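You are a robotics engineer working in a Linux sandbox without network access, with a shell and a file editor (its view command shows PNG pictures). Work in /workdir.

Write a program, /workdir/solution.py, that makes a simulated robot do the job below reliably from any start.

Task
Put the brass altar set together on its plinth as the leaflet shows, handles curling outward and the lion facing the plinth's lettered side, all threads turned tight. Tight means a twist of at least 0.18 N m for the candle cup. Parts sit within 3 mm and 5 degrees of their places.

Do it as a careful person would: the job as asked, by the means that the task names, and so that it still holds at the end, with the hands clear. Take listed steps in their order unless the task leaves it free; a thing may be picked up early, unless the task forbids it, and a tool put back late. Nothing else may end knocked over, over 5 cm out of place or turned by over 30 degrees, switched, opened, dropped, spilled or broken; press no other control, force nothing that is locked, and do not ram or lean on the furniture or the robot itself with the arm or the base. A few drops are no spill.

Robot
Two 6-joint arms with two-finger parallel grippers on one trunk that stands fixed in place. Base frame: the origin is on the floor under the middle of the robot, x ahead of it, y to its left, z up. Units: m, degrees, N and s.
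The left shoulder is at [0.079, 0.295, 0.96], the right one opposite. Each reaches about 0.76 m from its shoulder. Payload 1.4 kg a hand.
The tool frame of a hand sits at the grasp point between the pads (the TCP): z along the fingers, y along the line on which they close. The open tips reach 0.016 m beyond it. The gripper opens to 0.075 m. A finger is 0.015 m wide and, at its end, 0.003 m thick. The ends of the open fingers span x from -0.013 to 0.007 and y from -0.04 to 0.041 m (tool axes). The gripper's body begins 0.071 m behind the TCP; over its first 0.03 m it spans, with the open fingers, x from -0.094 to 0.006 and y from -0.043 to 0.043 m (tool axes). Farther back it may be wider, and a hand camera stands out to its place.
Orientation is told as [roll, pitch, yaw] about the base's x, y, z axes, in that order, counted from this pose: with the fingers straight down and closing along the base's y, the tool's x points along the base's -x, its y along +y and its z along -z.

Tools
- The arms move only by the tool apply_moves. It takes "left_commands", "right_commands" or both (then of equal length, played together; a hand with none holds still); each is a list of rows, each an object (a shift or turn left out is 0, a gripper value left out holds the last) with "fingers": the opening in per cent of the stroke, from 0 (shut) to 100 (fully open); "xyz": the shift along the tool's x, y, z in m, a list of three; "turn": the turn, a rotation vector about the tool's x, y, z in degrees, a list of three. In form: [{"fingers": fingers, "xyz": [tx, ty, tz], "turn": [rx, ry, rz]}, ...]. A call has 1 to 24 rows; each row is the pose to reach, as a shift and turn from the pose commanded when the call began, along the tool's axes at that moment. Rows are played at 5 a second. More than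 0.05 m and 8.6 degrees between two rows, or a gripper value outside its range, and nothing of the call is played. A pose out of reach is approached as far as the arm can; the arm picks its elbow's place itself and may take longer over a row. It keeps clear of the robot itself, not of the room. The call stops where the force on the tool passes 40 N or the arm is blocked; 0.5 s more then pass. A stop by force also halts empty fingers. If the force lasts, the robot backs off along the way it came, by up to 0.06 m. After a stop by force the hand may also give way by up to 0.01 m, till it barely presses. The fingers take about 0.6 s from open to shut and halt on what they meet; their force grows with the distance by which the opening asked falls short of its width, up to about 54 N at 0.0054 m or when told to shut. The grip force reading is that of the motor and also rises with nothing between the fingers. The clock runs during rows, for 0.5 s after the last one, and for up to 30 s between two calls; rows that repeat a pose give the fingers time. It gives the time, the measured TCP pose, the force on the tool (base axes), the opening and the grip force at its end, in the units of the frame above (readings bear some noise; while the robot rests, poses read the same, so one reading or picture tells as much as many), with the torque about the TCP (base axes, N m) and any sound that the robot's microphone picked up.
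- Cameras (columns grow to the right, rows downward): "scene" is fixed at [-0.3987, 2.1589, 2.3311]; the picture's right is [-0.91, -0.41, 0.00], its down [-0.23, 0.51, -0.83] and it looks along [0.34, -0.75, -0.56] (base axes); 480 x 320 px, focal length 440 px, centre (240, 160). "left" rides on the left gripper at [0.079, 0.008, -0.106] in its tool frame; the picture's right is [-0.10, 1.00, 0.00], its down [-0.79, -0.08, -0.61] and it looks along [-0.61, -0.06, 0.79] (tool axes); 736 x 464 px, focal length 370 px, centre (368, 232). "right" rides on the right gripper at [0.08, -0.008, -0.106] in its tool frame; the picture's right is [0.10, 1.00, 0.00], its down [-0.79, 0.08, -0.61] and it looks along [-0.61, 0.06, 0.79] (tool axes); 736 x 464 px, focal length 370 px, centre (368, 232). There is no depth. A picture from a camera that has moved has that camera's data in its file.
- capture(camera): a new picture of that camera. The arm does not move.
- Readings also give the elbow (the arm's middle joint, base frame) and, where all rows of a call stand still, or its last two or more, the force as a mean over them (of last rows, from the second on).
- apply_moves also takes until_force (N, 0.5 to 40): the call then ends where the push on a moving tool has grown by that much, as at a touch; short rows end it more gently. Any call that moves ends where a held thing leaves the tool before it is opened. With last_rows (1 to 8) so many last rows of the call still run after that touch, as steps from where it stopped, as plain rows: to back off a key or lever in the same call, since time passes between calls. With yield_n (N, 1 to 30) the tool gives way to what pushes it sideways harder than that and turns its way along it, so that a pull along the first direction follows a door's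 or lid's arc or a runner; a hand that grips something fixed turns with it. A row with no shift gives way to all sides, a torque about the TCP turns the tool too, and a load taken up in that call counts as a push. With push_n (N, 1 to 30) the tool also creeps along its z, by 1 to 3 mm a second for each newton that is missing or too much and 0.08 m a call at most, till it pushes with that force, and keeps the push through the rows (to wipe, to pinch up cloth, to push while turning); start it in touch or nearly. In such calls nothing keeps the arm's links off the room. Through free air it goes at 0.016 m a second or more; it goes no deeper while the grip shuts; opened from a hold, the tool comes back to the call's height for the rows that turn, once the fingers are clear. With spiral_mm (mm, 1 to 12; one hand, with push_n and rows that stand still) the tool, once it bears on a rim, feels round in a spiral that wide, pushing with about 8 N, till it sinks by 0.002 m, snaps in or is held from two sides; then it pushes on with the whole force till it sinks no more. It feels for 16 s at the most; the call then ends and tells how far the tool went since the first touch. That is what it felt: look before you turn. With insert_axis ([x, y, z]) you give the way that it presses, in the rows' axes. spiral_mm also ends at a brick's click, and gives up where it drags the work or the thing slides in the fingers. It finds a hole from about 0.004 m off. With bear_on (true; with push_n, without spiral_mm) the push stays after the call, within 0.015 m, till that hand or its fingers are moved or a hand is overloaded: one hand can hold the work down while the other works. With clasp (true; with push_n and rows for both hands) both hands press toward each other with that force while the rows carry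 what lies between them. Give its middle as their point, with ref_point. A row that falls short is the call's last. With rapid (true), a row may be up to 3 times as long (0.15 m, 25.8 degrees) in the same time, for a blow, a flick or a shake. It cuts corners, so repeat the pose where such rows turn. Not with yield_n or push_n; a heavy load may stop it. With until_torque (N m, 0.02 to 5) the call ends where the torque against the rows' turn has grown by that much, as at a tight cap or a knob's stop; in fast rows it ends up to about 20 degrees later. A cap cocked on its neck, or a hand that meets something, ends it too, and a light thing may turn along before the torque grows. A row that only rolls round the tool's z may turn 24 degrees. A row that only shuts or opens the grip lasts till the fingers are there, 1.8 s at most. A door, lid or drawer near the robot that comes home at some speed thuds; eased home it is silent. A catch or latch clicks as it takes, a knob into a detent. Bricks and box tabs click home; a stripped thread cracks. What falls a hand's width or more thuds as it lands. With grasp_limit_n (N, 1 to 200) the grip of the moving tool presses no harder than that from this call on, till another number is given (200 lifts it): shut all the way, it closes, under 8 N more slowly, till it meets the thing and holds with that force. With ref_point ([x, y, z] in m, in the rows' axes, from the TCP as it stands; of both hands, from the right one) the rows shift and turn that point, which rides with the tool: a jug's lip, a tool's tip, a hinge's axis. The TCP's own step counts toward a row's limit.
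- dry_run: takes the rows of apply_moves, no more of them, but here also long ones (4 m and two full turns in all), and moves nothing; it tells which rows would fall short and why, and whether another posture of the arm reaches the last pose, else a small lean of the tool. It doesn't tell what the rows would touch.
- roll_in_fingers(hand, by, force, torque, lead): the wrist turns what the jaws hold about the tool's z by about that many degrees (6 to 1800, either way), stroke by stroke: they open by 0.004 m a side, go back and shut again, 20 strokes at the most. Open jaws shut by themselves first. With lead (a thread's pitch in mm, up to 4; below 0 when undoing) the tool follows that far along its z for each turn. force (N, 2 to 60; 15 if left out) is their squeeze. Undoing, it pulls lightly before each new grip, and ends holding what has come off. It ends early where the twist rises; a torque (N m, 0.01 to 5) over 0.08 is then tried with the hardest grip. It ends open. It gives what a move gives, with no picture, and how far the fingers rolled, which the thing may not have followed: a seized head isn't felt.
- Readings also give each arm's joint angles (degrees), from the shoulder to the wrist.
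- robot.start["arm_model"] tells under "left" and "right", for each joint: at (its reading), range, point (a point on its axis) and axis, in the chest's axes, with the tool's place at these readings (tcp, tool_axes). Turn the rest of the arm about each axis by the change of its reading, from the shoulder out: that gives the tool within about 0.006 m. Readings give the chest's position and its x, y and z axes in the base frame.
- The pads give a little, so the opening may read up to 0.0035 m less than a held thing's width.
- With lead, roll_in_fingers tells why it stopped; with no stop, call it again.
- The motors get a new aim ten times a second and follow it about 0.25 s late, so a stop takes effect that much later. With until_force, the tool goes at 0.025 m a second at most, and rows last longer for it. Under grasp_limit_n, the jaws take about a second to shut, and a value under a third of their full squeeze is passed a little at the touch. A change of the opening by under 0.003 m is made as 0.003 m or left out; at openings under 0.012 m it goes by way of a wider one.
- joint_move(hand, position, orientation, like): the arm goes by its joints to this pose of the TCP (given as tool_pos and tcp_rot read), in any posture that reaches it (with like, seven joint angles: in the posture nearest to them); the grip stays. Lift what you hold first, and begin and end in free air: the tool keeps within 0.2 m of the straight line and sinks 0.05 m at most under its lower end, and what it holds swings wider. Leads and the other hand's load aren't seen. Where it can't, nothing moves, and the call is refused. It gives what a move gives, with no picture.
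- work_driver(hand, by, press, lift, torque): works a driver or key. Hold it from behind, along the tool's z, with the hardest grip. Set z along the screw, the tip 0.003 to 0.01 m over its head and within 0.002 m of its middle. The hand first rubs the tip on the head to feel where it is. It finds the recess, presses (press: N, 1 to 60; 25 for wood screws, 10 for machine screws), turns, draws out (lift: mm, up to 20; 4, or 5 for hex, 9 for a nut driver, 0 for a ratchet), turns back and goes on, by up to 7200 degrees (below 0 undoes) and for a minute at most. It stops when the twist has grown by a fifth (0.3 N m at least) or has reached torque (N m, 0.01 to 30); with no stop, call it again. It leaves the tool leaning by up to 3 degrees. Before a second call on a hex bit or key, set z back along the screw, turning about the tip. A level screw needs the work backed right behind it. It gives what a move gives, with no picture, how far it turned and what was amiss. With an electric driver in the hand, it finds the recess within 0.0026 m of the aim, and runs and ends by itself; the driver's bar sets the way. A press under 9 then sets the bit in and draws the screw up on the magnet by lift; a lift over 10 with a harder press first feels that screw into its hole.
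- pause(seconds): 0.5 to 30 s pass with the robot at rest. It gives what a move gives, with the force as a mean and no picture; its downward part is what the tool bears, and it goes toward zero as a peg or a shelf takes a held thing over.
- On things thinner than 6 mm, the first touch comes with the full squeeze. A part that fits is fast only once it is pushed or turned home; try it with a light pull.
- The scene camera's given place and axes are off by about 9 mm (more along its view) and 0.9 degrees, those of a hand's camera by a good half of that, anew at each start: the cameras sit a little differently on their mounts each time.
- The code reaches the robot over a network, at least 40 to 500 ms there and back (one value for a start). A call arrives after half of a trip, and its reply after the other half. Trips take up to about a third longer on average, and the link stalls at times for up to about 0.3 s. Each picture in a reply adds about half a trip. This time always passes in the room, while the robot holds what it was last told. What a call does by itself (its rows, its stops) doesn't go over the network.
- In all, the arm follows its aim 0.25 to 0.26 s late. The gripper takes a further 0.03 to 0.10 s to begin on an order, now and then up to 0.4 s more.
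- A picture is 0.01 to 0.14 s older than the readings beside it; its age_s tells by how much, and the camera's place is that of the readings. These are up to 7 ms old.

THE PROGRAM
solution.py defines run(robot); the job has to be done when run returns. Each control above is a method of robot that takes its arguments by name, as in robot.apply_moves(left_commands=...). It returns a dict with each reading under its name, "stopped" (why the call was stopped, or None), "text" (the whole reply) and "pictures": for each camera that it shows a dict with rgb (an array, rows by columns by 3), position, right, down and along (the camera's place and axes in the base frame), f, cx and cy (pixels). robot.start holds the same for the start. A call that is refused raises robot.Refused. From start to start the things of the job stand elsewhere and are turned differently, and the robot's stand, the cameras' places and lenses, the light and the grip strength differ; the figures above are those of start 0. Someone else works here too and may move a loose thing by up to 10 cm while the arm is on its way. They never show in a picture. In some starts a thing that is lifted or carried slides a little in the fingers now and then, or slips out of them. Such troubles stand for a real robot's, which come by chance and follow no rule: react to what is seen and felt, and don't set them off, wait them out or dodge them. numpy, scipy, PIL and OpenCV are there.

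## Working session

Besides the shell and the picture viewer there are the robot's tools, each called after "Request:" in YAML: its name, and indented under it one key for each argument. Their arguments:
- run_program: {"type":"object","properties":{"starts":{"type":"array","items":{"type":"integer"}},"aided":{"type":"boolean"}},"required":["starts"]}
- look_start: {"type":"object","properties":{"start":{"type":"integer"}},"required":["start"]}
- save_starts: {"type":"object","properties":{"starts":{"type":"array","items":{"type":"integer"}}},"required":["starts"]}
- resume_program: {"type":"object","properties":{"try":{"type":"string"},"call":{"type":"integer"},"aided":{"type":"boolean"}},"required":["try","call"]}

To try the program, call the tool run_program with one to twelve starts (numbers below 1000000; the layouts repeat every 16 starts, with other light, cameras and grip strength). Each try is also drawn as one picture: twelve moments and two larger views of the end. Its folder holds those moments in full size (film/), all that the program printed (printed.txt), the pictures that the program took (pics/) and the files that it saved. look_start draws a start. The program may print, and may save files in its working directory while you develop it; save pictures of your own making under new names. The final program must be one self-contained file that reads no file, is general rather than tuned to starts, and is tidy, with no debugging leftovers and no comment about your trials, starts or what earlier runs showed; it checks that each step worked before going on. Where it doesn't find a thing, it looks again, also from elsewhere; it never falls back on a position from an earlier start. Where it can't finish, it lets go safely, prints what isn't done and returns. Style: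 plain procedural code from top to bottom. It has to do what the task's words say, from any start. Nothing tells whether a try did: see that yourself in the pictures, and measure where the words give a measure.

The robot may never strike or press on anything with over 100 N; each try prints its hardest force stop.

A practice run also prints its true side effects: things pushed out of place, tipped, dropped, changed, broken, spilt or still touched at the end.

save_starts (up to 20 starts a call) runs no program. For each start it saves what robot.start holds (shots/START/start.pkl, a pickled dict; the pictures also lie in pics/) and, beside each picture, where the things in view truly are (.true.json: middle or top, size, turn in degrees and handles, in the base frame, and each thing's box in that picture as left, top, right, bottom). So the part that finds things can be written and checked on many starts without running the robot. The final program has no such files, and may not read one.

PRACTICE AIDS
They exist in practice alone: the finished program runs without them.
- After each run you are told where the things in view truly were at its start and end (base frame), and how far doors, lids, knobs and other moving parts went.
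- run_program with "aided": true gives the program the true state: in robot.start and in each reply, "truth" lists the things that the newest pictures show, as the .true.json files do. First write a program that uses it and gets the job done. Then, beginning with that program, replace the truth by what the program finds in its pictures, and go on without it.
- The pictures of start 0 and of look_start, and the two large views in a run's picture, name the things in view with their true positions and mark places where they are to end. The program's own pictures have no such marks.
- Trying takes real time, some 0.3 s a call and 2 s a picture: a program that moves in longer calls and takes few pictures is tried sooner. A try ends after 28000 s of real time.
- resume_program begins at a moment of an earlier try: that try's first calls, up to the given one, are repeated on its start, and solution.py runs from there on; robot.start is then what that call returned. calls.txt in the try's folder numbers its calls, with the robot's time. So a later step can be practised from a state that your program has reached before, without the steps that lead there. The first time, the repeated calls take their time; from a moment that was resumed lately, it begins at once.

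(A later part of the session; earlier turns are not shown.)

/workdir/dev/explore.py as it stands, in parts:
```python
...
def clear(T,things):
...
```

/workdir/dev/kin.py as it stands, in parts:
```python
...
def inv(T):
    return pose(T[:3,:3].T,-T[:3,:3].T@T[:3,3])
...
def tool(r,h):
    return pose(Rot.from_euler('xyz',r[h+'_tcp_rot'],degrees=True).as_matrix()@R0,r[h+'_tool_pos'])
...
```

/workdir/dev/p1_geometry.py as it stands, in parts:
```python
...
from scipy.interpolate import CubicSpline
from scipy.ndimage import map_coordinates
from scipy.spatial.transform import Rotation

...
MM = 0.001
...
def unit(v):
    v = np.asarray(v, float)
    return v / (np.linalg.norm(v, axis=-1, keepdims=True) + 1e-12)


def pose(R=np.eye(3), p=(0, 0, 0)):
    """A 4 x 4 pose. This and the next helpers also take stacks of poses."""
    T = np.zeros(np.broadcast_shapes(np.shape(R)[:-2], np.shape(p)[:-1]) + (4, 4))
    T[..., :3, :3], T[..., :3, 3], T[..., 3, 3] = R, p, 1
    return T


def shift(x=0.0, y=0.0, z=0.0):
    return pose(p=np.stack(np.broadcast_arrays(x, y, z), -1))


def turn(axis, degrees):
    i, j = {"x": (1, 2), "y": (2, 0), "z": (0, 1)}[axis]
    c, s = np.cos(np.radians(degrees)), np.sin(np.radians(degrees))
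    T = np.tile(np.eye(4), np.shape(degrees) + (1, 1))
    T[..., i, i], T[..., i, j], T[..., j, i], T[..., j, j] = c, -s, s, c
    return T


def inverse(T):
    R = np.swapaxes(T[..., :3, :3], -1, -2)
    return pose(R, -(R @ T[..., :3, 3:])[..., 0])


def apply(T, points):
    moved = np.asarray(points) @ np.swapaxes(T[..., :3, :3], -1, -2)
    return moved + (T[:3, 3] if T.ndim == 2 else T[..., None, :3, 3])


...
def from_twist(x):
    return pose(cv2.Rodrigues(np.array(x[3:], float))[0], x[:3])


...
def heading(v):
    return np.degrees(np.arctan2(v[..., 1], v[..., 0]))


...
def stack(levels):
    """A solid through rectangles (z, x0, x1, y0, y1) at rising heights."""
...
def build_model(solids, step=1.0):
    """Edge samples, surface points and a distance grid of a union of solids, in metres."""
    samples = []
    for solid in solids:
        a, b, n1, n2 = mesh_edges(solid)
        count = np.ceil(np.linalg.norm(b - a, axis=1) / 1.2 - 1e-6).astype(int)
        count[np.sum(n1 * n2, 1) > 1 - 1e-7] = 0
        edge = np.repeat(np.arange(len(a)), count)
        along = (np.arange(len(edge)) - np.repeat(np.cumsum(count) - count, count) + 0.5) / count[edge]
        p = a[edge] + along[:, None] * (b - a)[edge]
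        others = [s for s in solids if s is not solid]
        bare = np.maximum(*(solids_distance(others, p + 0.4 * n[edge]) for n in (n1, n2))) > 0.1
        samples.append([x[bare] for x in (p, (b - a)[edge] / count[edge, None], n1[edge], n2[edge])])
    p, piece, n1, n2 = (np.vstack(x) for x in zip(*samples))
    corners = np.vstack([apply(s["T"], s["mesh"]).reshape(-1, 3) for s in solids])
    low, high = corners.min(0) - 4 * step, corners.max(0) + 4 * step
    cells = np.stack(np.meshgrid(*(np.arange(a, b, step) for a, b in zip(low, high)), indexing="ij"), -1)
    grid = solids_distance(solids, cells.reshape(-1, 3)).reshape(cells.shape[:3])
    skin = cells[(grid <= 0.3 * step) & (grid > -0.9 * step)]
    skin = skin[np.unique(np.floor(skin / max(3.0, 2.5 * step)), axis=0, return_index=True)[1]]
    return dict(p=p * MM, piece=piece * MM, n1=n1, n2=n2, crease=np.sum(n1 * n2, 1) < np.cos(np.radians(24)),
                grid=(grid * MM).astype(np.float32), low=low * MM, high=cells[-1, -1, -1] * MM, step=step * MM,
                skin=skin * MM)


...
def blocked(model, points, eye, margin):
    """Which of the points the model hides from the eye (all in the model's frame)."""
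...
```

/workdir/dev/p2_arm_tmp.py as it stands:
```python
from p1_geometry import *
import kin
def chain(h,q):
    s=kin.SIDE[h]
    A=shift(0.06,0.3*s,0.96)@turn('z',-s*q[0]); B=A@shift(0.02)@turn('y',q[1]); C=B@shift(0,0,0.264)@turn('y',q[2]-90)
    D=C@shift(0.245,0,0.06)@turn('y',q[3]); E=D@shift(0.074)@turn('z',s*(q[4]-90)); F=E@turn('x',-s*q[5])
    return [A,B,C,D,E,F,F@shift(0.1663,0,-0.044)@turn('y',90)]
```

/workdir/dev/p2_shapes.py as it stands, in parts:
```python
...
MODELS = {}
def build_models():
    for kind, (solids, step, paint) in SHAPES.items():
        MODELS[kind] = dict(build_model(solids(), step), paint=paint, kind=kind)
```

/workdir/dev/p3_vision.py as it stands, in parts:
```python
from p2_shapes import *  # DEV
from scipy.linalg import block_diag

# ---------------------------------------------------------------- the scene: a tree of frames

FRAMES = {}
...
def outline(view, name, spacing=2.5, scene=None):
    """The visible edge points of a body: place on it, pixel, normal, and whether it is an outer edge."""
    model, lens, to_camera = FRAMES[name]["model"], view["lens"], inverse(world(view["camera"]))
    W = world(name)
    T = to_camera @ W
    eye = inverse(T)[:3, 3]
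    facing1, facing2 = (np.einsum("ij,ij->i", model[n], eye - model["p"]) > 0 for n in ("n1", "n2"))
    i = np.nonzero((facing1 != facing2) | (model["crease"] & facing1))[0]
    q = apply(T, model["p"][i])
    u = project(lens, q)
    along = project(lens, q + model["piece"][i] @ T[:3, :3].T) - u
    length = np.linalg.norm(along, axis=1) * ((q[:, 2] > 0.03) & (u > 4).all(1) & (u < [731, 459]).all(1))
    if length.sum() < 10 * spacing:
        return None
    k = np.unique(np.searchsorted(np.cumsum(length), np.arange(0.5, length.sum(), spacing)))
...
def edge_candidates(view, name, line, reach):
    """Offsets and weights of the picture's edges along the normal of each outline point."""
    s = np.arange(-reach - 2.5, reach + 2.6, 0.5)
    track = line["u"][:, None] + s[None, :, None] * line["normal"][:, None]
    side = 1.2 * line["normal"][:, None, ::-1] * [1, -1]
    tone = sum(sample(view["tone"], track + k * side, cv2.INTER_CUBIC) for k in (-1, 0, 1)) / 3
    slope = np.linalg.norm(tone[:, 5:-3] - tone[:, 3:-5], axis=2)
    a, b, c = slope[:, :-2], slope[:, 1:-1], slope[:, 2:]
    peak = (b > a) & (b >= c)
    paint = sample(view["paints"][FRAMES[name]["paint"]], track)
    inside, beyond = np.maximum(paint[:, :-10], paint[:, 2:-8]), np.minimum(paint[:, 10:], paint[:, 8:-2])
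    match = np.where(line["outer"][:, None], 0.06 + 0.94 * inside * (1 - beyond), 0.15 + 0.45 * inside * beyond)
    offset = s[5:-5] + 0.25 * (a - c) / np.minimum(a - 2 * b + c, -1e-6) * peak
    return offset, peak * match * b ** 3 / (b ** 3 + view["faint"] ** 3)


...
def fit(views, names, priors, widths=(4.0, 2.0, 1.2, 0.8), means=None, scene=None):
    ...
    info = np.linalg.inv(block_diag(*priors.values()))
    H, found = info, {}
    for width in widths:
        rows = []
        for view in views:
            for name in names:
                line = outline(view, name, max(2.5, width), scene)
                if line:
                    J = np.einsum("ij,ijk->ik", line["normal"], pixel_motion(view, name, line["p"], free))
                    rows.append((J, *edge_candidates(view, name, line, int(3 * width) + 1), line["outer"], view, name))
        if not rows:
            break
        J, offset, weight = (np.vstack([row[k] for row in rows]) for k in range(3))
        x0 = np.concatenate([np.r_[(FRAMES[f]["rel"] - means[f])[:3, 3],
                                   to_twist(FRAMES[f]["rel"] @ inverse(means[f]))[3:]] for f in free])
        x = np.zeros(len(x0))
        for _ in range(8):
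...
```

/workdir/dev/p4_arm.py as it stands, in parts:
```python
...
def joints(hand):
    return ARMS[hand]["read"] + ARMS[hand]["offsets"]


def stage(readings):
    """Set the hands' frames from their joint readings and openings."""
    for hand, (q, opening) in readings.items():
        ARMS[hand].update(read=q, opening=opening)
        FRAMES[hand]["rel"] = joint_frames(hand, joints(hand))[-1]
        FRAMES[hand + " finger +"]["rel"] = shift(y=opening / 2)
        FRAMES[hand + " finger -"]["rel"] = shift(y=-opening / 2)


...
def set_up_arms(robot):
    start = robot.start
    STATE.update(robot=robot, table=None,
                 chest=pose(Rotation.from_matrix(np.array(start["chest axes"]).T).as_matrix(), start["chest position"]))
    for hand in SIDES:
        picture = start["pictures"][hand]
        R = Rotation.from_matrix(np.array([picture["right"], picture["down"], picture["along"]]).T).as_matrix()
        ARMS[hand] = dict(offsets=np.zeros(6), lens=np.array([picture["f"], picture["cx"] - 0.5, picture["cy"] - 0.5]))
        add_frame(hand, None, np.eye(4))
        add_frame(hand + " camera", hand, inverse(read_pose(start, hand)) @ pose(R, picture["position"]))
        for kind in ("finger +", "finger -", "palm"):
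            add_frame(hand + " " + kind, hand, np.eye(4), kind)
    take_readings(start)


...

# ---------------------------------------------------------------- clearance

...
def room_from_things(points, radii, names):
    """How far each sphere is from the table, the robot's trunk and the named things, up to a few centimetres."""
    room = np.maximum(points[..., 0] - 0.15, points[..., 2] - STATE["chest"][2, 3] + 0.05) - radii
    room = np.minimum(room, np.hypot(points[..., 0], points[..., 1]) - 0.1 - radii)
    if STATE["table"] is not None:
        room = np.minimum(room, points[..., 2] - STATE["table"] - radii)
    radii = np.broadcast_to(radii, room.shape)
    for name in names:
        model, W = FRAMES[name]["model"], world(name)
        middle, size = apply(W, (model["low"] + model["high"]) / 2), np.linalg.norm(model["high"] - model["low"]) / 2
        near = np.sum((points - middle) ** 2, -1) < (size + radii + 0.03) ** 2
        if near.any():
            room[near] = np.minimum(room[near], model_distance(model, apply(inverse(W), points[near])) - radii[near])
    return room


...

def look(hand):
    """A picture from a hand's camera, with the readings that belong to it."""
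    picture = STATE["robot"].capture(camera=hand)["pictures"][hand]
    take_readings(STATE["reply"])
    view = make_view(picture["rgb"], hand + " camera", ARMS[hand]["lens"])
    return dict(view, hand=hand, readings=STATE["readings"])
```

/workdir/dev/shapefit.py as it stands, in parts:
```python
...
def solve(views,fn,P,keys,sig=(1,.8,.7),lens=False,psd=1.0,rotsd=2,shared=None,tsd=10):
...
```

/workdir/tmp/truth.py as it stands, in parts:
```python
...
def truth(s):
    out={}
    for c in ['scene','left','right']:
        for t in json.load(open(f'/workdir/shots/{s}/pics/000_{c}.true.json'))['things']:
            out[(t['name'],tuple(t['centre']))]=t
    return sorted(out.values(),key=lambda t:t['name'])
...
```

```bash
cd /workdir && mkdir -p old/v1 && cp dev/*.py old/v1/ && cd dev && rm -rf p3_vision.py p4_arm.py p2_arm_tmp.py shapefit.py shapes.py explore.py kin.py __pycache__ && sed -i '/# DEV/d' p2_shapes.py && 
cat > p3_frames.py <<'E'

# ---------------------------------------------------------------- the scene: a tree of frames

SIDES = {"left": 1, "right": -1}
FRAMES = {}
STATE = {}


class Setback(Exception):
    """A step went wrong in a way that another look and another try may mend."""


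def add_frame(name, parent, rel, kind=None):
    FRAMES[name] = dict(parent=parent, rel=rel, drift=np.zeros(6), kind=kind, model=MODELS.get(kind))


def lineage(name):
    return [] if name is None else [name] + lineage(FRAMES[name]["parent"])


def world(name):
    return np.eye(4) if name is None else world(FRAMES[name]["parent"]) @ FRAMES[name]["rel"]


def put(name, T, parent=None):
    """Give a frame the world pose T; from now on it rides on the parent."""
    FRAMES[name].update(parent=parent, rel=inverse(world(parent)) @ T, drift=np.zeros(6))


def nudge(name, x):
    """Shift a frame along, and turn it in place about, its parent's axes. For a hand, x corrects its joints."""
    frame = FRAMES[name]
    frame["drift"] = frame["drift"] + x
    frame["rel"] = pose(from_twist(x)[:3, :3] @ frame["rel"][:3, :3], frame["rel"][:3, 3] + x[:3])


def spread(x, y, z, rx, ry, rz):
    """The covariance of a pose from its spreads in mm and degrees."""
    return np.diag(np.r_[np.array([x, y, z]) * MM, np.radians([rx, ry, rz])] ** 2)


def bodies():
    return [name for name, frame in FRAMES.items() if frame["model"] is not None]


def obstacles():
    return [name for name in bodies() if lineage(name)[-1] not in SIDES]


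def own_parts(hand):
    return [hand + " " + kind for kind in ("finger +", "finger -", "palm")]


def held(hand):
    return next((name for name in bodies() if FRAMES[name]["parent"] == hand and name not in own_parts(hand)), None)


def table_height():
    return world("table")[2, 3]


# ---------------------------------------------------------------- the arms

LIMITS = np.array([[-148, 173], [-88, 118], [20, 175], [-88, 88], [2, 178], [-118, 118]])
UPPER_ARM, FOREARM = 0.264, np.array([0.245, 0.06])
FINGERS_DOWN = turn("y", 180)
STROKE = 0.075
ARMS = {}


def other(hand):
    return "right" if hand == "left" else "left"


def shoulder(hand):
    return STATE["chest"] @ shift(0.06, 0.3 * SIDES[hand])


def joint_frames(hand, q):
    """The frames of the six joints and of the tool."""
    side, q = SIDES[hand], np.moveaxis(q, -1, 0)
    frames = [shoulder(hand) @ turn("z", -side * q[0])]
    for link in (shift(0.02) @ turn("y", q[1]), shift(z=UPPER_ARM) @ turn("y", q[2] - 90),
                 shift(FOREARM[0], 0, FOREARM[1]) @ turn("y", q[3]), shift(0.074) @ turn("z", side * (q[4] - 90)),
                 turn("x", -side * q[5]), shift(0.1663, 0, -0.044) @ turn("y", 90)):
        frames.append(frames[-1] @ link)
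    return frames


def solve_joints(hand, T):
    """The joint angles for tool poses, and the degrees left to the nearest limit."""
    side, T = SIDES[hand], inverse(shoulder(hand)) @ T
    wrist = T[..., :3, 3] - 0.1663 * T[..., :3, 2] - 0.044 * T[..., :3, 0]
    swing = np.arctan2(wrist[..., 1], wrist[..., 0])
    c, s = np.cos(swing)[..., None], np.sin(swing)[..., None]
    ahead, across = c * T[..., 0, :3] + s * T[..., 1, :3], c * T[..., 1, :3] - s * T[..., 0, :3]
    yaw, pitch = np.arcsin(np.clip(across[..., 2], -1, 1)), np.arctan2(-T[..., 2, 2], ahead[..., 2])
    out = np.hypot(wrist[..., 0], wrist[..., 1]) - 0.02 - 0.074 * np.cos(pitch)
    high = wrist[..., 2] + 0.074 * np.sin(pitch)
    a, b, c = UPPER_ARM, np.hypot(*FOREARM), np.hypot(out, high)
    raised = np.arctan2(out, high) - np.arccos(np.clip((a * a + c * c - b * b) / (2 * a * c), -1, 1))
    bent = np.arccos(np.clip((c * c - a * a - b * b) / (2 * a * b), -1, 1)) + np.arctan2(*FOREARM[::-1])
    q = np.degrees(np.stack([-side * swing, raised, bent, pitch - raised - bent + np.pi / 2, np.pi / 2 + side * yaw,
                             -side * np.arctan2(across[..., 0], across[..., 1])], -1))
    return q, np.minimum(q - LIMITS[:, 0], LIMITS[:, 1] - q).min(-1)


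def leaning(azimuth, tilt, roll=0):
    """Fingers tilted from straight down toward an azimuth, then rolled."""
    return turn("z", azimuth) @ turn("y", -np.asarray(tilt)) @ FINGERS_DOWN @ turn("z", roll)


def joint_errors(hand):
    return np.degrees(FRAMES[hand]["drift"])


def joints(hand):
    return ARMS[hand]["read"] + joint_errors(hand)


def stage(readings):
    """Set the hands' frames from their joint readings and openings."""
    for hand, (q, opening) in readings.items():
        ARMS[hand].update(read=q, opening=opening)
        ARMS[hand]["links"] = joint_frames(hand, joints(hand))
        FRAMES[hand]["rel"] = ARMS[hand]["links"][-1]
        FRAMES[hand + " finger +"]["rel"] = shift(y=opening / 2)
        FRAMES[hand + " finger -"]["rel"] = shift(y=-opening / 2)


def read_pose(reply, hand):
    R = Rotation.from_euler("xyz", reply[hand + "_tcp_rot"], degrees=True).as_matrix()
    return pose(R, reply[hand + "_tool_pos"]) @ FINGERS_DOWN


def take_readings(reply):
    STATE["reply"] = reply
    STATE["readings"] = {h: (solve_joints(h, read_pose(reply, h))[0], reply[h + "_opening"]) for h in SIDES}
    stage(STATE["readings"])


def set_up_arms(robot):
    start = robot.start
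    STATE.update(robot=robot, chest=pose(Rotation.from_matrix(np.array(start["chest axes"]).T).as_matrix(),
                                         start["chest position"]))
    for hand in SIDES:
        picture = start["pictures"][hand]
        R = Rotation.from_matrix(np.array([picture["right"], picture["down"], picture["along"]]).T).as_matrix()
        ARMS[hand] = dict(lens=np.array([picture["f"], picture["cx"] - 0.5, picture["cy"] - 0.5]))
        add_frame(hand, None, np.eye(4))
        add_frame(hand + " camera", hand, inverse(read_pose(start, hand)) @ pose(R, picture["position"]))
        for name in own_parts(hand):
            add_frame(name, hand, np.eye(4), name[len(hand) + 1:])
    add_frame("table", None, shift(z=STATE["chest"][2, 3] - 0.22))
    take_readings(start)

E
cat > p4_vision.py <<'E'

# ---------------------------------------------------------------- pictures

TONES = np.float32([[0.35, 0.5, 0.15], [1, -1, 0], [0, 0.7, -0.7]]).T


def ramp(x, a, b):
    return np.clip((x - a) / (b - a), 0, 1)


def make_view(rgb, hand, readings):
    """A picture, with how much each pixel looks like each material. The grey gripper gives the white balance."""
    soft = cv2.GaussianBlur(rgb.astype(np.float32), (0, 0), 0.7) + 6
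    red, yellow, light = np.log(soft[..., 0] / soft[..., 1]), np.log(soft[..., 1] / soft[..., 2]), soft[..., 1]
    gripper = np.s_[425:, 290:450]
    red, yellow = red - np.median(red[gripper]), yellow - np.median(yellow[gripper])
    hue, depth = np.degrees(np.arctan2(yellow, red)), np.hypot(red, yellow)
    gleam = ramp(light, 170, 225) * ramp(yellow, 0.04, 0.12)
    paints = dict(
        brass=np.maximum(ramp(hue, 36, 50) * ramp(hue, 135, 115) * ramp(yellow, 0.2, 0.32), gleam),
        copper=ramp(hue, 18, 28) * ramp(hue, 58, 48) * ramp(depth, 0.2, 0.35),
        wood=ramp(hue, -40, -15) * ramp(hue, 42, 28) * ramp(red, 0.03, 0.13),
        grey=ramp(depth, 0.16, 0.08) * ramp(light, 170, 140),
        paper=ramp(light, 150, 190) * ramp(depth, 0.25, 0.15),
        green=ramp(red, -0.03, -0.12) * ramp(light, 190, 160))
    grain = np.median(np.linalg.norm(np.diff(cv2.blur(rgb[:400] @ TONES, (1, 3)), axis=1), axis=2))
    return dict(rgb=rgb, hand=hand, readings=readings, lens=ARMS[hand]["lens"], faint=3 + 1.5 * grain,
                paints={k: np.uint8(255 * v) for k, v in paints.items()})


def look(hand):
    return make_view(STATE["robot"].capture(camera=hand)["pictures"][hand]["rgb"], hand, STATE["readings"])


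def each(views):
    """Go through views with the arms set as they stood for each, and leave them as they stand now."""
    try:
        for view in views:
            stage(view["readings"])
            yield view
    finally:
        stage(STATE["readings"])


def eye(view):
    return world(view["hand"] + " camera")


def paint_of(view, name):
    return view["paints"][FRAMES[name]["model"]["paint"]] * np.float32(1 / 255)


def project(lens, points):
    return points[..., :2] / np.maximum(points[..., 2:], 1e-3) * lens[0] + lens[1:]


def pixels(view, points):
    return project(view["lens"], apply(inverse(eye(view)), points))


def in_picture(u):
    return (u > 4).all(-1) & (u < [731, 459]).all(-1)


def pixel_ray(lens, u):
    u = np.asarray(u, float)
    return unit(np.concatenate([(u - lens[1:]) / lens[0], np.ones(u.shape[:-1] + (1,))], -1))


def sample(image, u, kind=cv2.INTER_LINEAR):
    u = np.clip(u, -9000, 9000).astype(np.float32)
    return cv2.remap(image, u[..., 0], u[..., 1], kind, borderMode=cv2.BORDER_REPLICATE)


def cover(view, names, grow):
    """The pixels within the bodies' convex outlines, grown by some pixels."""
    mask = np.zeros(view["rgb"].shape[:2], np.uint8)
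    for name in names:
        points = apply(inverse(eye(view)) @ world(name), FRAMES[name]["model"]["hull"])
        if (points[:, 2] > 0.02).sum() > 3:
            u = project(view["lens"], points[points[:, 2] > 0.02])
            cv2.fillConvexPoly(mask, cv2.convexHull(np.int32(np.round(u))), 1)
    return cv2.dilate(mask, np.ones((2 * grow + 1,) * 2, np.uint8))


# ---------------------------------------------------------------- fitting shapes to pictures


def outline(view, name, spacing):
    """The visible edge points of a body: place on it, pixel, normal, and whether it is an outer edge."""
    model, lens, to_camera = FRAMES[name]["model"], view["lens"], inverse(eye(view))
    T = to_camera @ world(name)
    if not in_picture(project(lens, apply(T, model["hull"]))).any():
        return None
    origin = inverse(T)[:3, 3]
    facing1, facing2 = (np.einsum("ij,ij->i", model[n], origin - model["p"]) > 0 for n in ("n1", "n2"))
    i = np.nonzero((facing1 != facing2) | (model["crease"] & facing1))[0]
    q = apply(T, model["p"][i])
    u = project(lens, q)
    along = project(lens, q + model["piece"][i] @ T[:3, :3].T) - u
    length = np.linalg.norm(along, axis=1) * ((q[:, 2] > 0.03) & in_picture(u))
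    if length.sum() < 10 * spacing:
        return None
    k = np.unique(np.searchsorted(np.cumsum(length), np.arange(0.5, length.sum(), spacing)))
    i, q, u, normal = i[k], q[k], u[k], unit(along[k])[:, ::-1] * [1, -1]
    outward = (model["n1"][i] + model["n2"][i]) @ T[:3, :3].T
    normal *= np.sign(np.sum((project(lens, q + 1e-4 * outward) - u) * normal, 1, keepdims=True) + 1e-12)
    lifted = model["p"][i] + 0.25 * MM * unit(model["n1"][i] * facing1[i, None] + model["n2"][i] * facing2[i, None])
    seen, outer = ~blocked(model, lifted, origin, 0), facing1[i] != facing2[i]
    lifted, past = apply(T, lifted), pixel_ray(lens, u + 2.0 * normal) * 0.9
    for body in bodies():
        back, shape = inverse(to_camera @ world(body)), FRAMES[body]["model"]
        if body != name and seen.any():
            margin = 0.3 * MM if body in lineage(name) or name in lineage(body) else 1.2 * MM
            seen[seen] = ~blocked(shape, apply(back, lifted[seen]), back[:3, 3], margin)
        if shape["paint"] == model["paint"] and (seen & outer).any():
            outer[seen & outer] = ~blocked(shape, apply(back, past[seen & outer]), back[:3, 3], 0)
    if seen.sum() < 6:
        return None
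    return dict(p=model["p"][i[seen]], u=u[seen], normal=normal[seen], outer=outer[seen])


def edge_candidates(view, name, line, reach):
    """Offsets and weights of the picture's edges along the normal of each outline point."""
    s = np.arange(-reach - 2.5, reach + 2.6, 0.5)
    track = line["u"][:, None] + s[None, :, None] * line["normal"][:, None]
    side, rgb = 1.2 * line["normal"][:, None, ::-1] * [1, -1], view["rgb"].astype(np.float32)
    tone = sum(sample(rgb, track + k * side, cv2.INTER_CUBIC) for k in (-1, 0, 1)) @ TONES / 3
    slope = np.linalg.norm(tone[:, 5:-3] - tone[:, 3:-5], axis=2)
    a, b, c = slope[:, :-2], slope[:, 1:-1], slope[:, 2:]
    peak = (b > a) & (b >= c)
    paint = sample(paint_of(view, name), track)
    inside, beyond = np.maximum(paint[:, :-10], paint[:, 2:-8]), np.minimum(paint[:, 10:], paint[:, 8:-2])
    match = np.where(line["outer"][:, None], 0.06 + 0.94 * inside * (1 - beyond), 0.15 + 0.45 * inside * beyond)
    offset = s[5:-5] + 0.25 * (a - c) / np.minimum(a - 2 * b + c, -1e-6) * peak
    return offset, peak * match * b ** 3 / (b ** 3 + view["faint"] ** 3)


def pixel_motion(view, name, points, free):
    """How the pixels of a body's points move as the free frames are nudged (points x 2 x 6 for each frame)."""
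    C, X = eye(view), apply(world(name), points)
    q = apply(inverse(C), X)
    G = np.stack([np.outer(1 / q[:, 2], C[:3, k]) - np.outer(q[:, k] / q[:, 2] ** 2, C[:3, 2]) for k in (0, 1)], 1)
    blocks = []
    for frame in free:
        moved = G * view["lens"][0] * ((frame in lineage(name)) - (frame in lineage(view["hand"] + " camera")))
        if frame in SIDES:
            side = SIDES[frame]
            for link, k, sign in zip(ARMS[frame]["links"], (2, 1, 1, 1, 2, 0), (-side, 1, 1, 1, side, -side)):
                blocks.append(moved @ np.cross(sign * link[:3, k], X - link[:3, 3])[..., None])
        else:
            axes = world(FRAMES[frame]["parent"])[:3, :3]
            blocks += [moved @ axes, np.cross((X - world(frame)[:3, 3])[:, None], moved) @ axes]
    return np.concatenate(blocks, 2)


def nudge_all(free, x):
    for name, part in zip(free, x.reshape(-1, 6)):
        nudge(name, part)
    stage(STATE["readings"])


def seek(views, names, priors, tries=600, rounds=7):
    """Move the frames in priors (name: covariance) till the bodies' outlines enclose their colours: wide and rough."""
    free, parts = list(priors), []
    for view in each(views):
        for name in names:
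            line = outline(view, name, 6.0)
            if line and line["outer"].sum() > 3:
                p, u, normal = (line[key][line["outer"]] for key in ("p", "u", "normal"))
                parts.append((paint_of(view, name), u, normal, pixel_motion(view, name, p, free).reshape(2 * len(p), -1)))
    if not parts:
        return
    cov, drift = block_diag(*priors.values()), np.concatenate([FRAMES[name]["drift"] for name in free])
    random, mean, info = np.random.default_rng(0), 0 * drift, np.linalg.inv(cov)
    motion = np.vstack([part[3] for part in parts])
    for _ in range(rounds):
        width = np.clip(0.5 * np.sqrt(np.mean(np.sum(motion @ cov * motion, 1))), 1.5, 8.0)
        x = mean + random.standard_normal((tries, len(mean))) @ np.linalg.cholesky(cov).T
        x[0] = mean
        score = -0.002 * np.sum((x + drift) @ info * (x + drift), 1)
        for paint, u, normal, m in parts:
            soft, at = cv2.GaussianBlur(paint, (0, 0), 0.6 * width), u + (x @ m.T).reshape(tries, -1, 2)
            score += (sample(soft, at - width * normal) - sample(soft, at + width * normal)).sum(1) * 2 / len(motion)
        best = x[np.argsort(-score)[:tries // 15]]
        mean, cov = best[:tries // 60].mean(0), 0.8 * np.cov(best.T) + 0.2 * cov
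    nudge_all(free, mean)


def fit(views, names, priors, widths=(3.0, 1.6, 0.9)):
    """Move the frames in priors till the bodies' edges lie on the pictures' edges.

    Returns for each body the share of its outer edge points that were found, their number, and the share
    of all its edge points."""
    free, info = list(priors), np.linalg.inv(block_diag(*priors.values()))
    for width in widths:
        rows = []
        for view in each(views):
            for name in names:
                line = outline(view, name, max(2.5, width))
                if line:
                    J = np.einsum("ij,ijk->ik", line["normal"], pixel_motion(view, name, line["p"], free))
                    offset, weight = edge_candidates(view, name, line, int(3 * width) + 1)
                    rows.append((J, offset, weight, line["outer"], np.full(len(J), names.index(name))))
        if not rows:
            return {name: (0.0, 0, 0.0) for name in names}
        J, offset, weight, outer, owner = (np.concatenate(column) for column in zip(*rows))
        drift, x = np.concatenate([FRAMES[name]["drift"] for name in free]), np.zeros(len(info))
        for _ in range(8):
            belief = weight * np.exp(-0.5 * ((offset - (J @ x)[:, None]) / width) ** 2)
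            total = belief.sum(1)
            aim, trust = (belief * offset).sum(1) / (total + 1e-9), total / (total + 0.25) / (1.5 * width) ** 2
            x = np.linalg.solve(J.T @ (J * trust[:, None]) + info, J.T @ (trust * aim) - info @ drift)
        nudge_all(free, x)
    hit = (weight * (np.abs(offset - (J @ x)[:, None]) < 1.3)).max(1) > np.where(outer, 0.3, 0.2)
    return {name: (hit[outer & (owner == k)].sum() / (np.sum(outer & (owner == k)) + 3), np.sum(outer & (owner == k)),
                   hit[owner == k].sum() / (np.sum(owner == k) + 3)) for k, name in enumerate(names)}

E
python3 - <<'E'
s=open('/workdir/old/v1/p4_arm.py').read()
i=s.index('# ---------------------------------------------------------------- clearance')
s='\n'+s[i:s.index('def look(hand)')].rstrip()+'\n\n'
s=s.replace('ARMS[hand]["offsets"]','joint_errors(hand)').replace('''    if STATE["table"] is not None:
        room = np.minimum(room, points[..., 2] - STATE["table"] - radii)
''','''    room = np.minimum(room, points[..., 2] - table_height() - radii)
''')
open('/workdir/dev/p5_motion.py','w').write(s)
s=open('/workdir/dev/p1_geometry.py').read()
s=s.replace('''from scipy.ndimage import map_coordinates
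''','''from scipy.linalg import block_diag
from scipy.ndimage import map_coordinates
from scipy.spatial import ConvexHull, cKDTree
''').replace('''                skin=skin * MM)''','''                skin=skin * MM, hull=corners[ConvexHull(corners).vertices] * MM, centre=cells[grid < 0].mean(0) * MM)''')
open('/workdir/dev/p1_geometry.py','w').write(s)
E
cat > p0_dev.py <<'E'
import os; os.environ['OPENBLAS_NUM_THREADS']='1'  # DEV
import sys; sys.path.insert(0,'/workdir/dev')  # DEV
from devtools import trace, Spy, snap  # DEV
E
cat > devtools.py <<'E'
"""dev-only helpers"""
import pickle, time, os, sys
import numpy as np, cv2
cv2.setNumThreads(1)
np.set_printoptions(precision=2,suppress=True,linewidth=200)
LOG=dict(f=None,t0=time.time(),n=0,t=0,echo=False)
def trace(*a):
    a=[('%.2f'%x if isinstance(x,(float,np.floating)) else x) for x in a]
    if LOG['echo']: return print('[%.1f]'%(time.time()-LOG['t0']),*a)
    if LOG['f'] is None: LOG['f']=open('trace.txt','w')
    print('[%d %.0f %.0f]'%(LOG['n'],LOG['t'],time.time()-LOG['t0']),*a,file=LOG['f'],flush=True)
class Spy:
    def __init__(s,robot): s.r=robot; s.start=robot.start; s.Refused=robot.Refused
    def __getattr__(s,k):
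        def f(**kw):
            LOG['n']+=1; r=getattr(s.r,k)(**kw); LOG['t']=r.get('time',LOG['t']); LOG['last']=r; return r
        return f
def snap(*a): pass
E
cat > build.py <<'E'
import glob,sys,re
final='final' in sys.argv
s='\n'.join(open(f).read().strip('\n')+'\n\n' for f in sorted(glob.glob('/workdir/dev/p[0-9]_*.py')))
if final: s=''.join(l for l in s.splitlines(True) if '# DEV' not in l)
s=re.sub(r'\n{4,}','\n\n\n',s).strip('\n')+'\n'
open('/workdir/solution.py' if final or 'go' in sys.argv else '/workdir/tmp/sol.py','w').write(s)
if 'go' in sys.argv: open('/workdir/tmp/sol.py','w').write(s)
E
cat > ../tmp/sv.py <<'E'
import os; os.environ['OPENBLAS_NUM_THREADS']='1'
import sys,pickle,types,glob,time
os.system('python3 /workdir/dev/build.py')
sys.path.insert(0,'/workdir/tmp')
from sol import *
import devtools; devtools.LOG['echo']=True
from truth import truth
def load(s,run='007'):
    V,d=pickle.load(open(f'/workdir/runs/{run}_start{s}/survey.pkl','rb'))
    if not MODELS: build_models()
    FRAMES.clear(); set_up_arms(types.SimpleNamespace(start=d))
    return [make_view(v['rgb'],v['hand'],v['readings']) for v in V]
def sheet(ims,out,cols):
    ims=list(ims)
    while len(ims)%cols: ims.append(np.zeros_like(ims[0]))
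    cv2.imwrite(out,np.vstack([np.hstack(ims[r:r+cols]) for r in range(0,len(ims),cols)]))
def half(i,f=0.62): return cv2.resize(i[::-1,::-1],None,fx=f,fy=f,interpolation=cv2.INTER_AREA)
def draw(v,names=None,sc=1):
    stage(v['readings']); im=cv2.resize(v['rgb'][:,:,::-1],None,fx=sc,fy=sc,interpolation=cv2.INTER_CUBIC)
    for n in names or bodies():
        l=outline(v,n,2.5)
        if l:
            for u,o in zip(l['u'],l['outer']): cv2.circle(im,tuple(np.int32(((u+0.5)*sc-0.5)*16)),8*sc//2+4,(255,255,0) if o else (255,0,255),-1,cv2.LINE_AA,4)
    stage(STATE['readings']); return im
E
cd .. && cat > tmp/t1.py <<'E'
from sv import *
for s in (0,1,7,8,10,14):
    V=load(s)
    for h in SIDES:
        W=[v for v in V if v['hand']==h]; t=time.time()
        pr={h+' camera':spread(6,4,6,0.6,0.6,0.6)}
        seek(W[:3],own_parts(h)[:2],pr); a=FRAMES[h+' camera']['drift'].copy()
        r=fit(W,own_parts(h)[:2],pr)
        k=np.r_[1e3,1e3,1e3,57.3,57.3,57.3]
        print(s,h,a*k,FRAMES[h+' camera']['drift']*k,[np.round(x,2) for x in r.values()],round(time.time()-t,1))
E
python3 tmp/t1.py
```

```text
0 left [ 1.14  0.14 -3.16 -0.23  0.04 -0.27] [ 1.81  0.11 -3.78 -0.18 -0.31 -0.37] [array([  0.76, 684.  ,   0.74]), array([  0.92, 696.  ,   0.87])] 0.3
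0 right [ 1.89 -4.61 -5.59  0.68  0.57  0.31] [ 2.69 -4.96 -6.63  0.5   0.26  0.35] [array([  0.84, 684.  ,   0.79]), array([  0.82, 672.  ,   0.83])] 0.3
1 left [ 0.79 -2.13 -8.25 -0.1   0.35 -0.01] [ 1.29 -2.5  -9.32 -0.05  0.09 -0.16] [array([  0.73, 666.  ,   0.67]), array([  0.91, 678.  ,   0.81])] 0.4
1 right [ 1.94 -3.   -3.08  0.03  0.26  0.21] [ 2.95 -3.2  -3.56 -0.05 -0.28  0.24] [array([  0.95, 696.  ,   0.93]), array([  0.9 , 696.  ,   0.91])] 0.3
7 left [ 3.33  1.45  3.48 -0.64  0.2   0.07] [ 4.2   1.62  2.89 -0.57 -0.24  0.04] [array([  0.84, 732.  ,   0.83]), array([  0.96, 726.  ,   0.87])] 0.3
7 right [-2.56  0.91  6.56 -0.18 -0.05  0.28] [-1.97  0.79  5.09 -0.19 -0.19  0.22] [array([  0.9 , 720.  ,   0.72]), array([  0.86, 714.  ,   0.76])] 0.3
8 left [-6.57  0.27  6.26  0.05  0.1  -0.29] [-5.61  0.56  5.92  0.1  -0.27 -0.18] [array([  0.92, 720.  ,   0.93]), array([  0.97, 714.  ,   0.95])] 0.3
8 right [ 8.93  4.33 -2.37  0.15  0.66 -0.29] [10.78  5.3  -2.93  0.29  0.01 -0.07] [array([  0.9 , 702.  ,   0.73]), array([  0.9 , 708.  ,   0.83])] 0.3
10 left [-9.6   2.37  3.39 -0.16  0.38 -0.54] [-8.03  1.57  3.04 -0.41 -0.17 -0.71] [array([  0.86, 690.  ,   0.82]), array([  0.95, 702.  ,   0.86])] 0.3
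10 right [-0.67 -1.19 -5.64 -0.08  0.59  0.59] [ 0.03 -1.66 -6.69 -0.24  0.17  0.51] [array([  0.86, 684.  ,   0.83]), array([  0.82, 660.  ,   0.83])] 0.4
14 left [-8.   -2.72  7.46 -0.25  0.02 -0.01] [-6.79 -2.58  6.96 -0.18 -0.36 -0.11] [array([  0.89, 726.  ,   0.89]), array([  0.95, 720.  ,   0.93])] 0.3
14 right [ 4.45 -4.61 -4.05  0.39  0.46  0.25] [ 5.6  -6.13 -4.38 -0.02 -0.14 -0.08] [array([  0.93, 690.  ,   0.74]), array([  0.87, 690.  ,   0.79])] 0.3
```

```bash
cd /workdir && cat > dev/p6_scene.py <<'E'

# ---------------------------------------------------------------- finding the furniture

CELL = 0.004
CELLS = np.stack(np.meshgrid(np.arange(0.16, 0.96, CELL), np.arange(-0.8, 0.8, CELL), indexing="ij"), -1)
JOINT_SPREAD = np.eye(6) * np.radians(1.3) ** 2
MOUNT_SPREAD = spread(6, 4, 6, 0.5, 0.5, 0.5)
ON_TABLE = spread(15, 15, 0.02, 0.02, 0.02, 5)


def table_map(views, paint, height):
    """How much each cell of a level plane over the table looks like a material, over all views that show it."""
    points, total, count = np.dstack([CELLS, np.full(CELLS.shape[:2], table_height() + height)]), 0.0, 0.3
    for view in each(views):
        u = pixels(view, points)
        seen = in_picture(u) * (1.0 - sample(cover(view, own_parts(view["hand"]), 4), u))
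        total, count = total + seen * sample(view["paints"][paint], u) / 255, count + seen
    return np.float32(total / count)


def match_boxes(chart, boxes, yaws):
    """The pose on the table where boxes (x0, x1, y0, y1, weight) gather the highest weighted mean from a map."""
    span = np.arange(-0.24, 0.241, CELL)
    best = (-np.inf, None)
    for yaw in yaws:
        x, y, _ = apply(turn("z", -yaw), np.stack(np.meshgrid(span, span, [0], indexing="ij"), -1)[:, :, 0]).T / MM
        masks = [((x > x0) & (x < x1) & (y > y0) & (y < y1), weight) for x0, x1, y0, y1, weight in boxes]
        score = cv2.filter2D(chart, -1, sum(weight * mask.T / mask.sum() for mask, weight in masks),
                             borderType=cv2.BORDER_CONSTANT)
        at = CELLS.reshape(-1, 2)[score.argmax()]
        best = max(best, (score.max(), shift(*at) @ turn("z", yaw)), key=lambda match: match[0])
    return best


def find_plinth(views, priors):
    """Find the plinth and tell its lettered side by the rings; the frames in priors are corrected along."""
    boxes = [(-175, 175, -55, 55, 1.3), (-195, 195, -75, 75, -0.6)]
    score, T = match_boxes(table_map(views, "wood", PLINTH_TOP * MM), boxes, range(-180, 0, 4))
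    trace("plinth", score, T[:2, 3], heading(T[:, 0]))  # DEV
    if score < 0.3:
        raise Setback("the plinth is not to be seen")
    priors = {**priors, "plinth": ON_TABLE}
    put("plinth", world("table") @ T, "table")
    for _ in range(2):
        seek(views, ["plinth"], priors, 900, 10)
    fit(views, ["plinth"], priors, (6, 4, 3, 2))
    T, shares = world("plinth"), []
    for yaw in (0, 180):
        put("plinth", T @ turn("z", yaw), "table")
        shares.append(fit(views, ["rings"], {"plinth": ON_TABLE / 100}, (2.0,))["rings"][0])
    put("plinth", T @ turn("z", 180 * np.argmax(shares)), "table")
    found = fit(views, ["plinth", "rings"], priors)
    trace("plinth", shares, found)  # DEV
    if min(found["plinth"][0], found["rings"][0]) < 0.35:
        raise Setback("the plinth is not clearly seen")

E
cat > tmp/t1.py <<'E'
from sv import *
k=np.r_[1e3,1e3,1e3,57.3,57.3,57.3]
ims=[]
for s in (0,1,7,8,10,14):
    V=load(s); t=time.time()
    for h in SIDES:
        W=[v for v in V if v['hand']==h]
        pr={h+' camera':MOUNT_SPREAD}
        seek(W[:3],own_parts(h)[:2],pr); fit(W,own_parts(h)[:2],pr)
    add_frame('plinth','table',np.eye(4),'plinth'); add_frame('rings','plinth',np.eye(4),'rings')
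    find_plinth(V,{'left':JOINT_SPREAD,'right':JOINT_SPREAD,'table':spread(.01,.01,15,.01,.01,.01)})
    tr=[x for x in truth(s) if 'plinth' in x['name']][0]; T=world('plinth')
    print(s,joint_errors('left'),joint_errors('right'),(T[:3,3]-tr['centre']+[0,0,0.017])*1e3,round(heading(T[:,0])-tr['yaw'],1),round(time.time()-t,1))
    ims.append(np.uint8(255*np.dstack([table_map(V,p,0) for p in ('paper','green','copper')])[::-1,::-1]))
sheet(ims,'tmp/m.png',3)
E
python3 tmp/t1.py
```

```text
[3.9] plinth 0.61 [0.57 0.14] -88.00
[5.5] plinth [np.float64(0.38875305623471884), np.float64(0.02345679012345679)] {'plinth': (np.float64(0.38716250636780436), np.int64(1960), np.float64(0.5345227062094532)), 'rings': (np.float64(0.46326276463262767), np.int64(800), np.float64(0.5192173305380853))}
0 [ 0.26 -5.12  4.22  0.58  0.52 -2.75] [-0.86 -0.24 -1.71  0.54 -0.6  -0.21] [10.95 -5.04  6.22] -1.0 2.6
[7.0] plinth 0.59 [0.52 0.19] -88.00
[8.5] plinth [np.float64(0.5496264674493063), np.float64(0.0)] {'plinth': (np.float64(0.5083333333333333), np.int64(2037), np.float64(0.6844048653344917)), 'rings': (np.float64(0.7088607594936709), np.int64(945), np.float64(0.6895306859205776))}
1 [ 1.47  1.12 -3.07 -2.75  1.46  2.22] [-1.89  1.37 -4.25  1.26 -0.66  2.4 ] [25.12 -9.78  3.67] -1.0 2.5
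[9.9] plinth 0.63 [0.67 0.08] -104.00
[11.5] plinth [np.float64(0.22684563758389262), np.float64(0.01308139534883721)] {'plinth': (np.float64(0.5646453089244852), np.int64(1745), np.float64(0.5229719086374377)), 'rings': (np.float64(0.2874493927125506), np.int64(738), np.float64(0.3333333333333333))}Traceback (most recent call last):
  File "/workdir/tmp/t1.py", line 11, in <module>
    find_plinth(V,{'left':JOINT_SPREAD,'right':JOINT_SPREAD,'table':spread(.01,.01,15,.01,.01,.01)})
    ~~~~~~~~~~~^^^^^^^^^^^^^^^^^^^^^^^^^^^^^^^^^^^^^^^^^^^^^^^^^^^^^^^^^^^^^^^^^^^^^^^^^^^^^^^^^^^^^
  File "/workdir/tmp/sol.py", line 953, in find_plinth
    raise Setback("the plinth is not clearly seen")
sol.Setback: the plinth is not clearly seen
```

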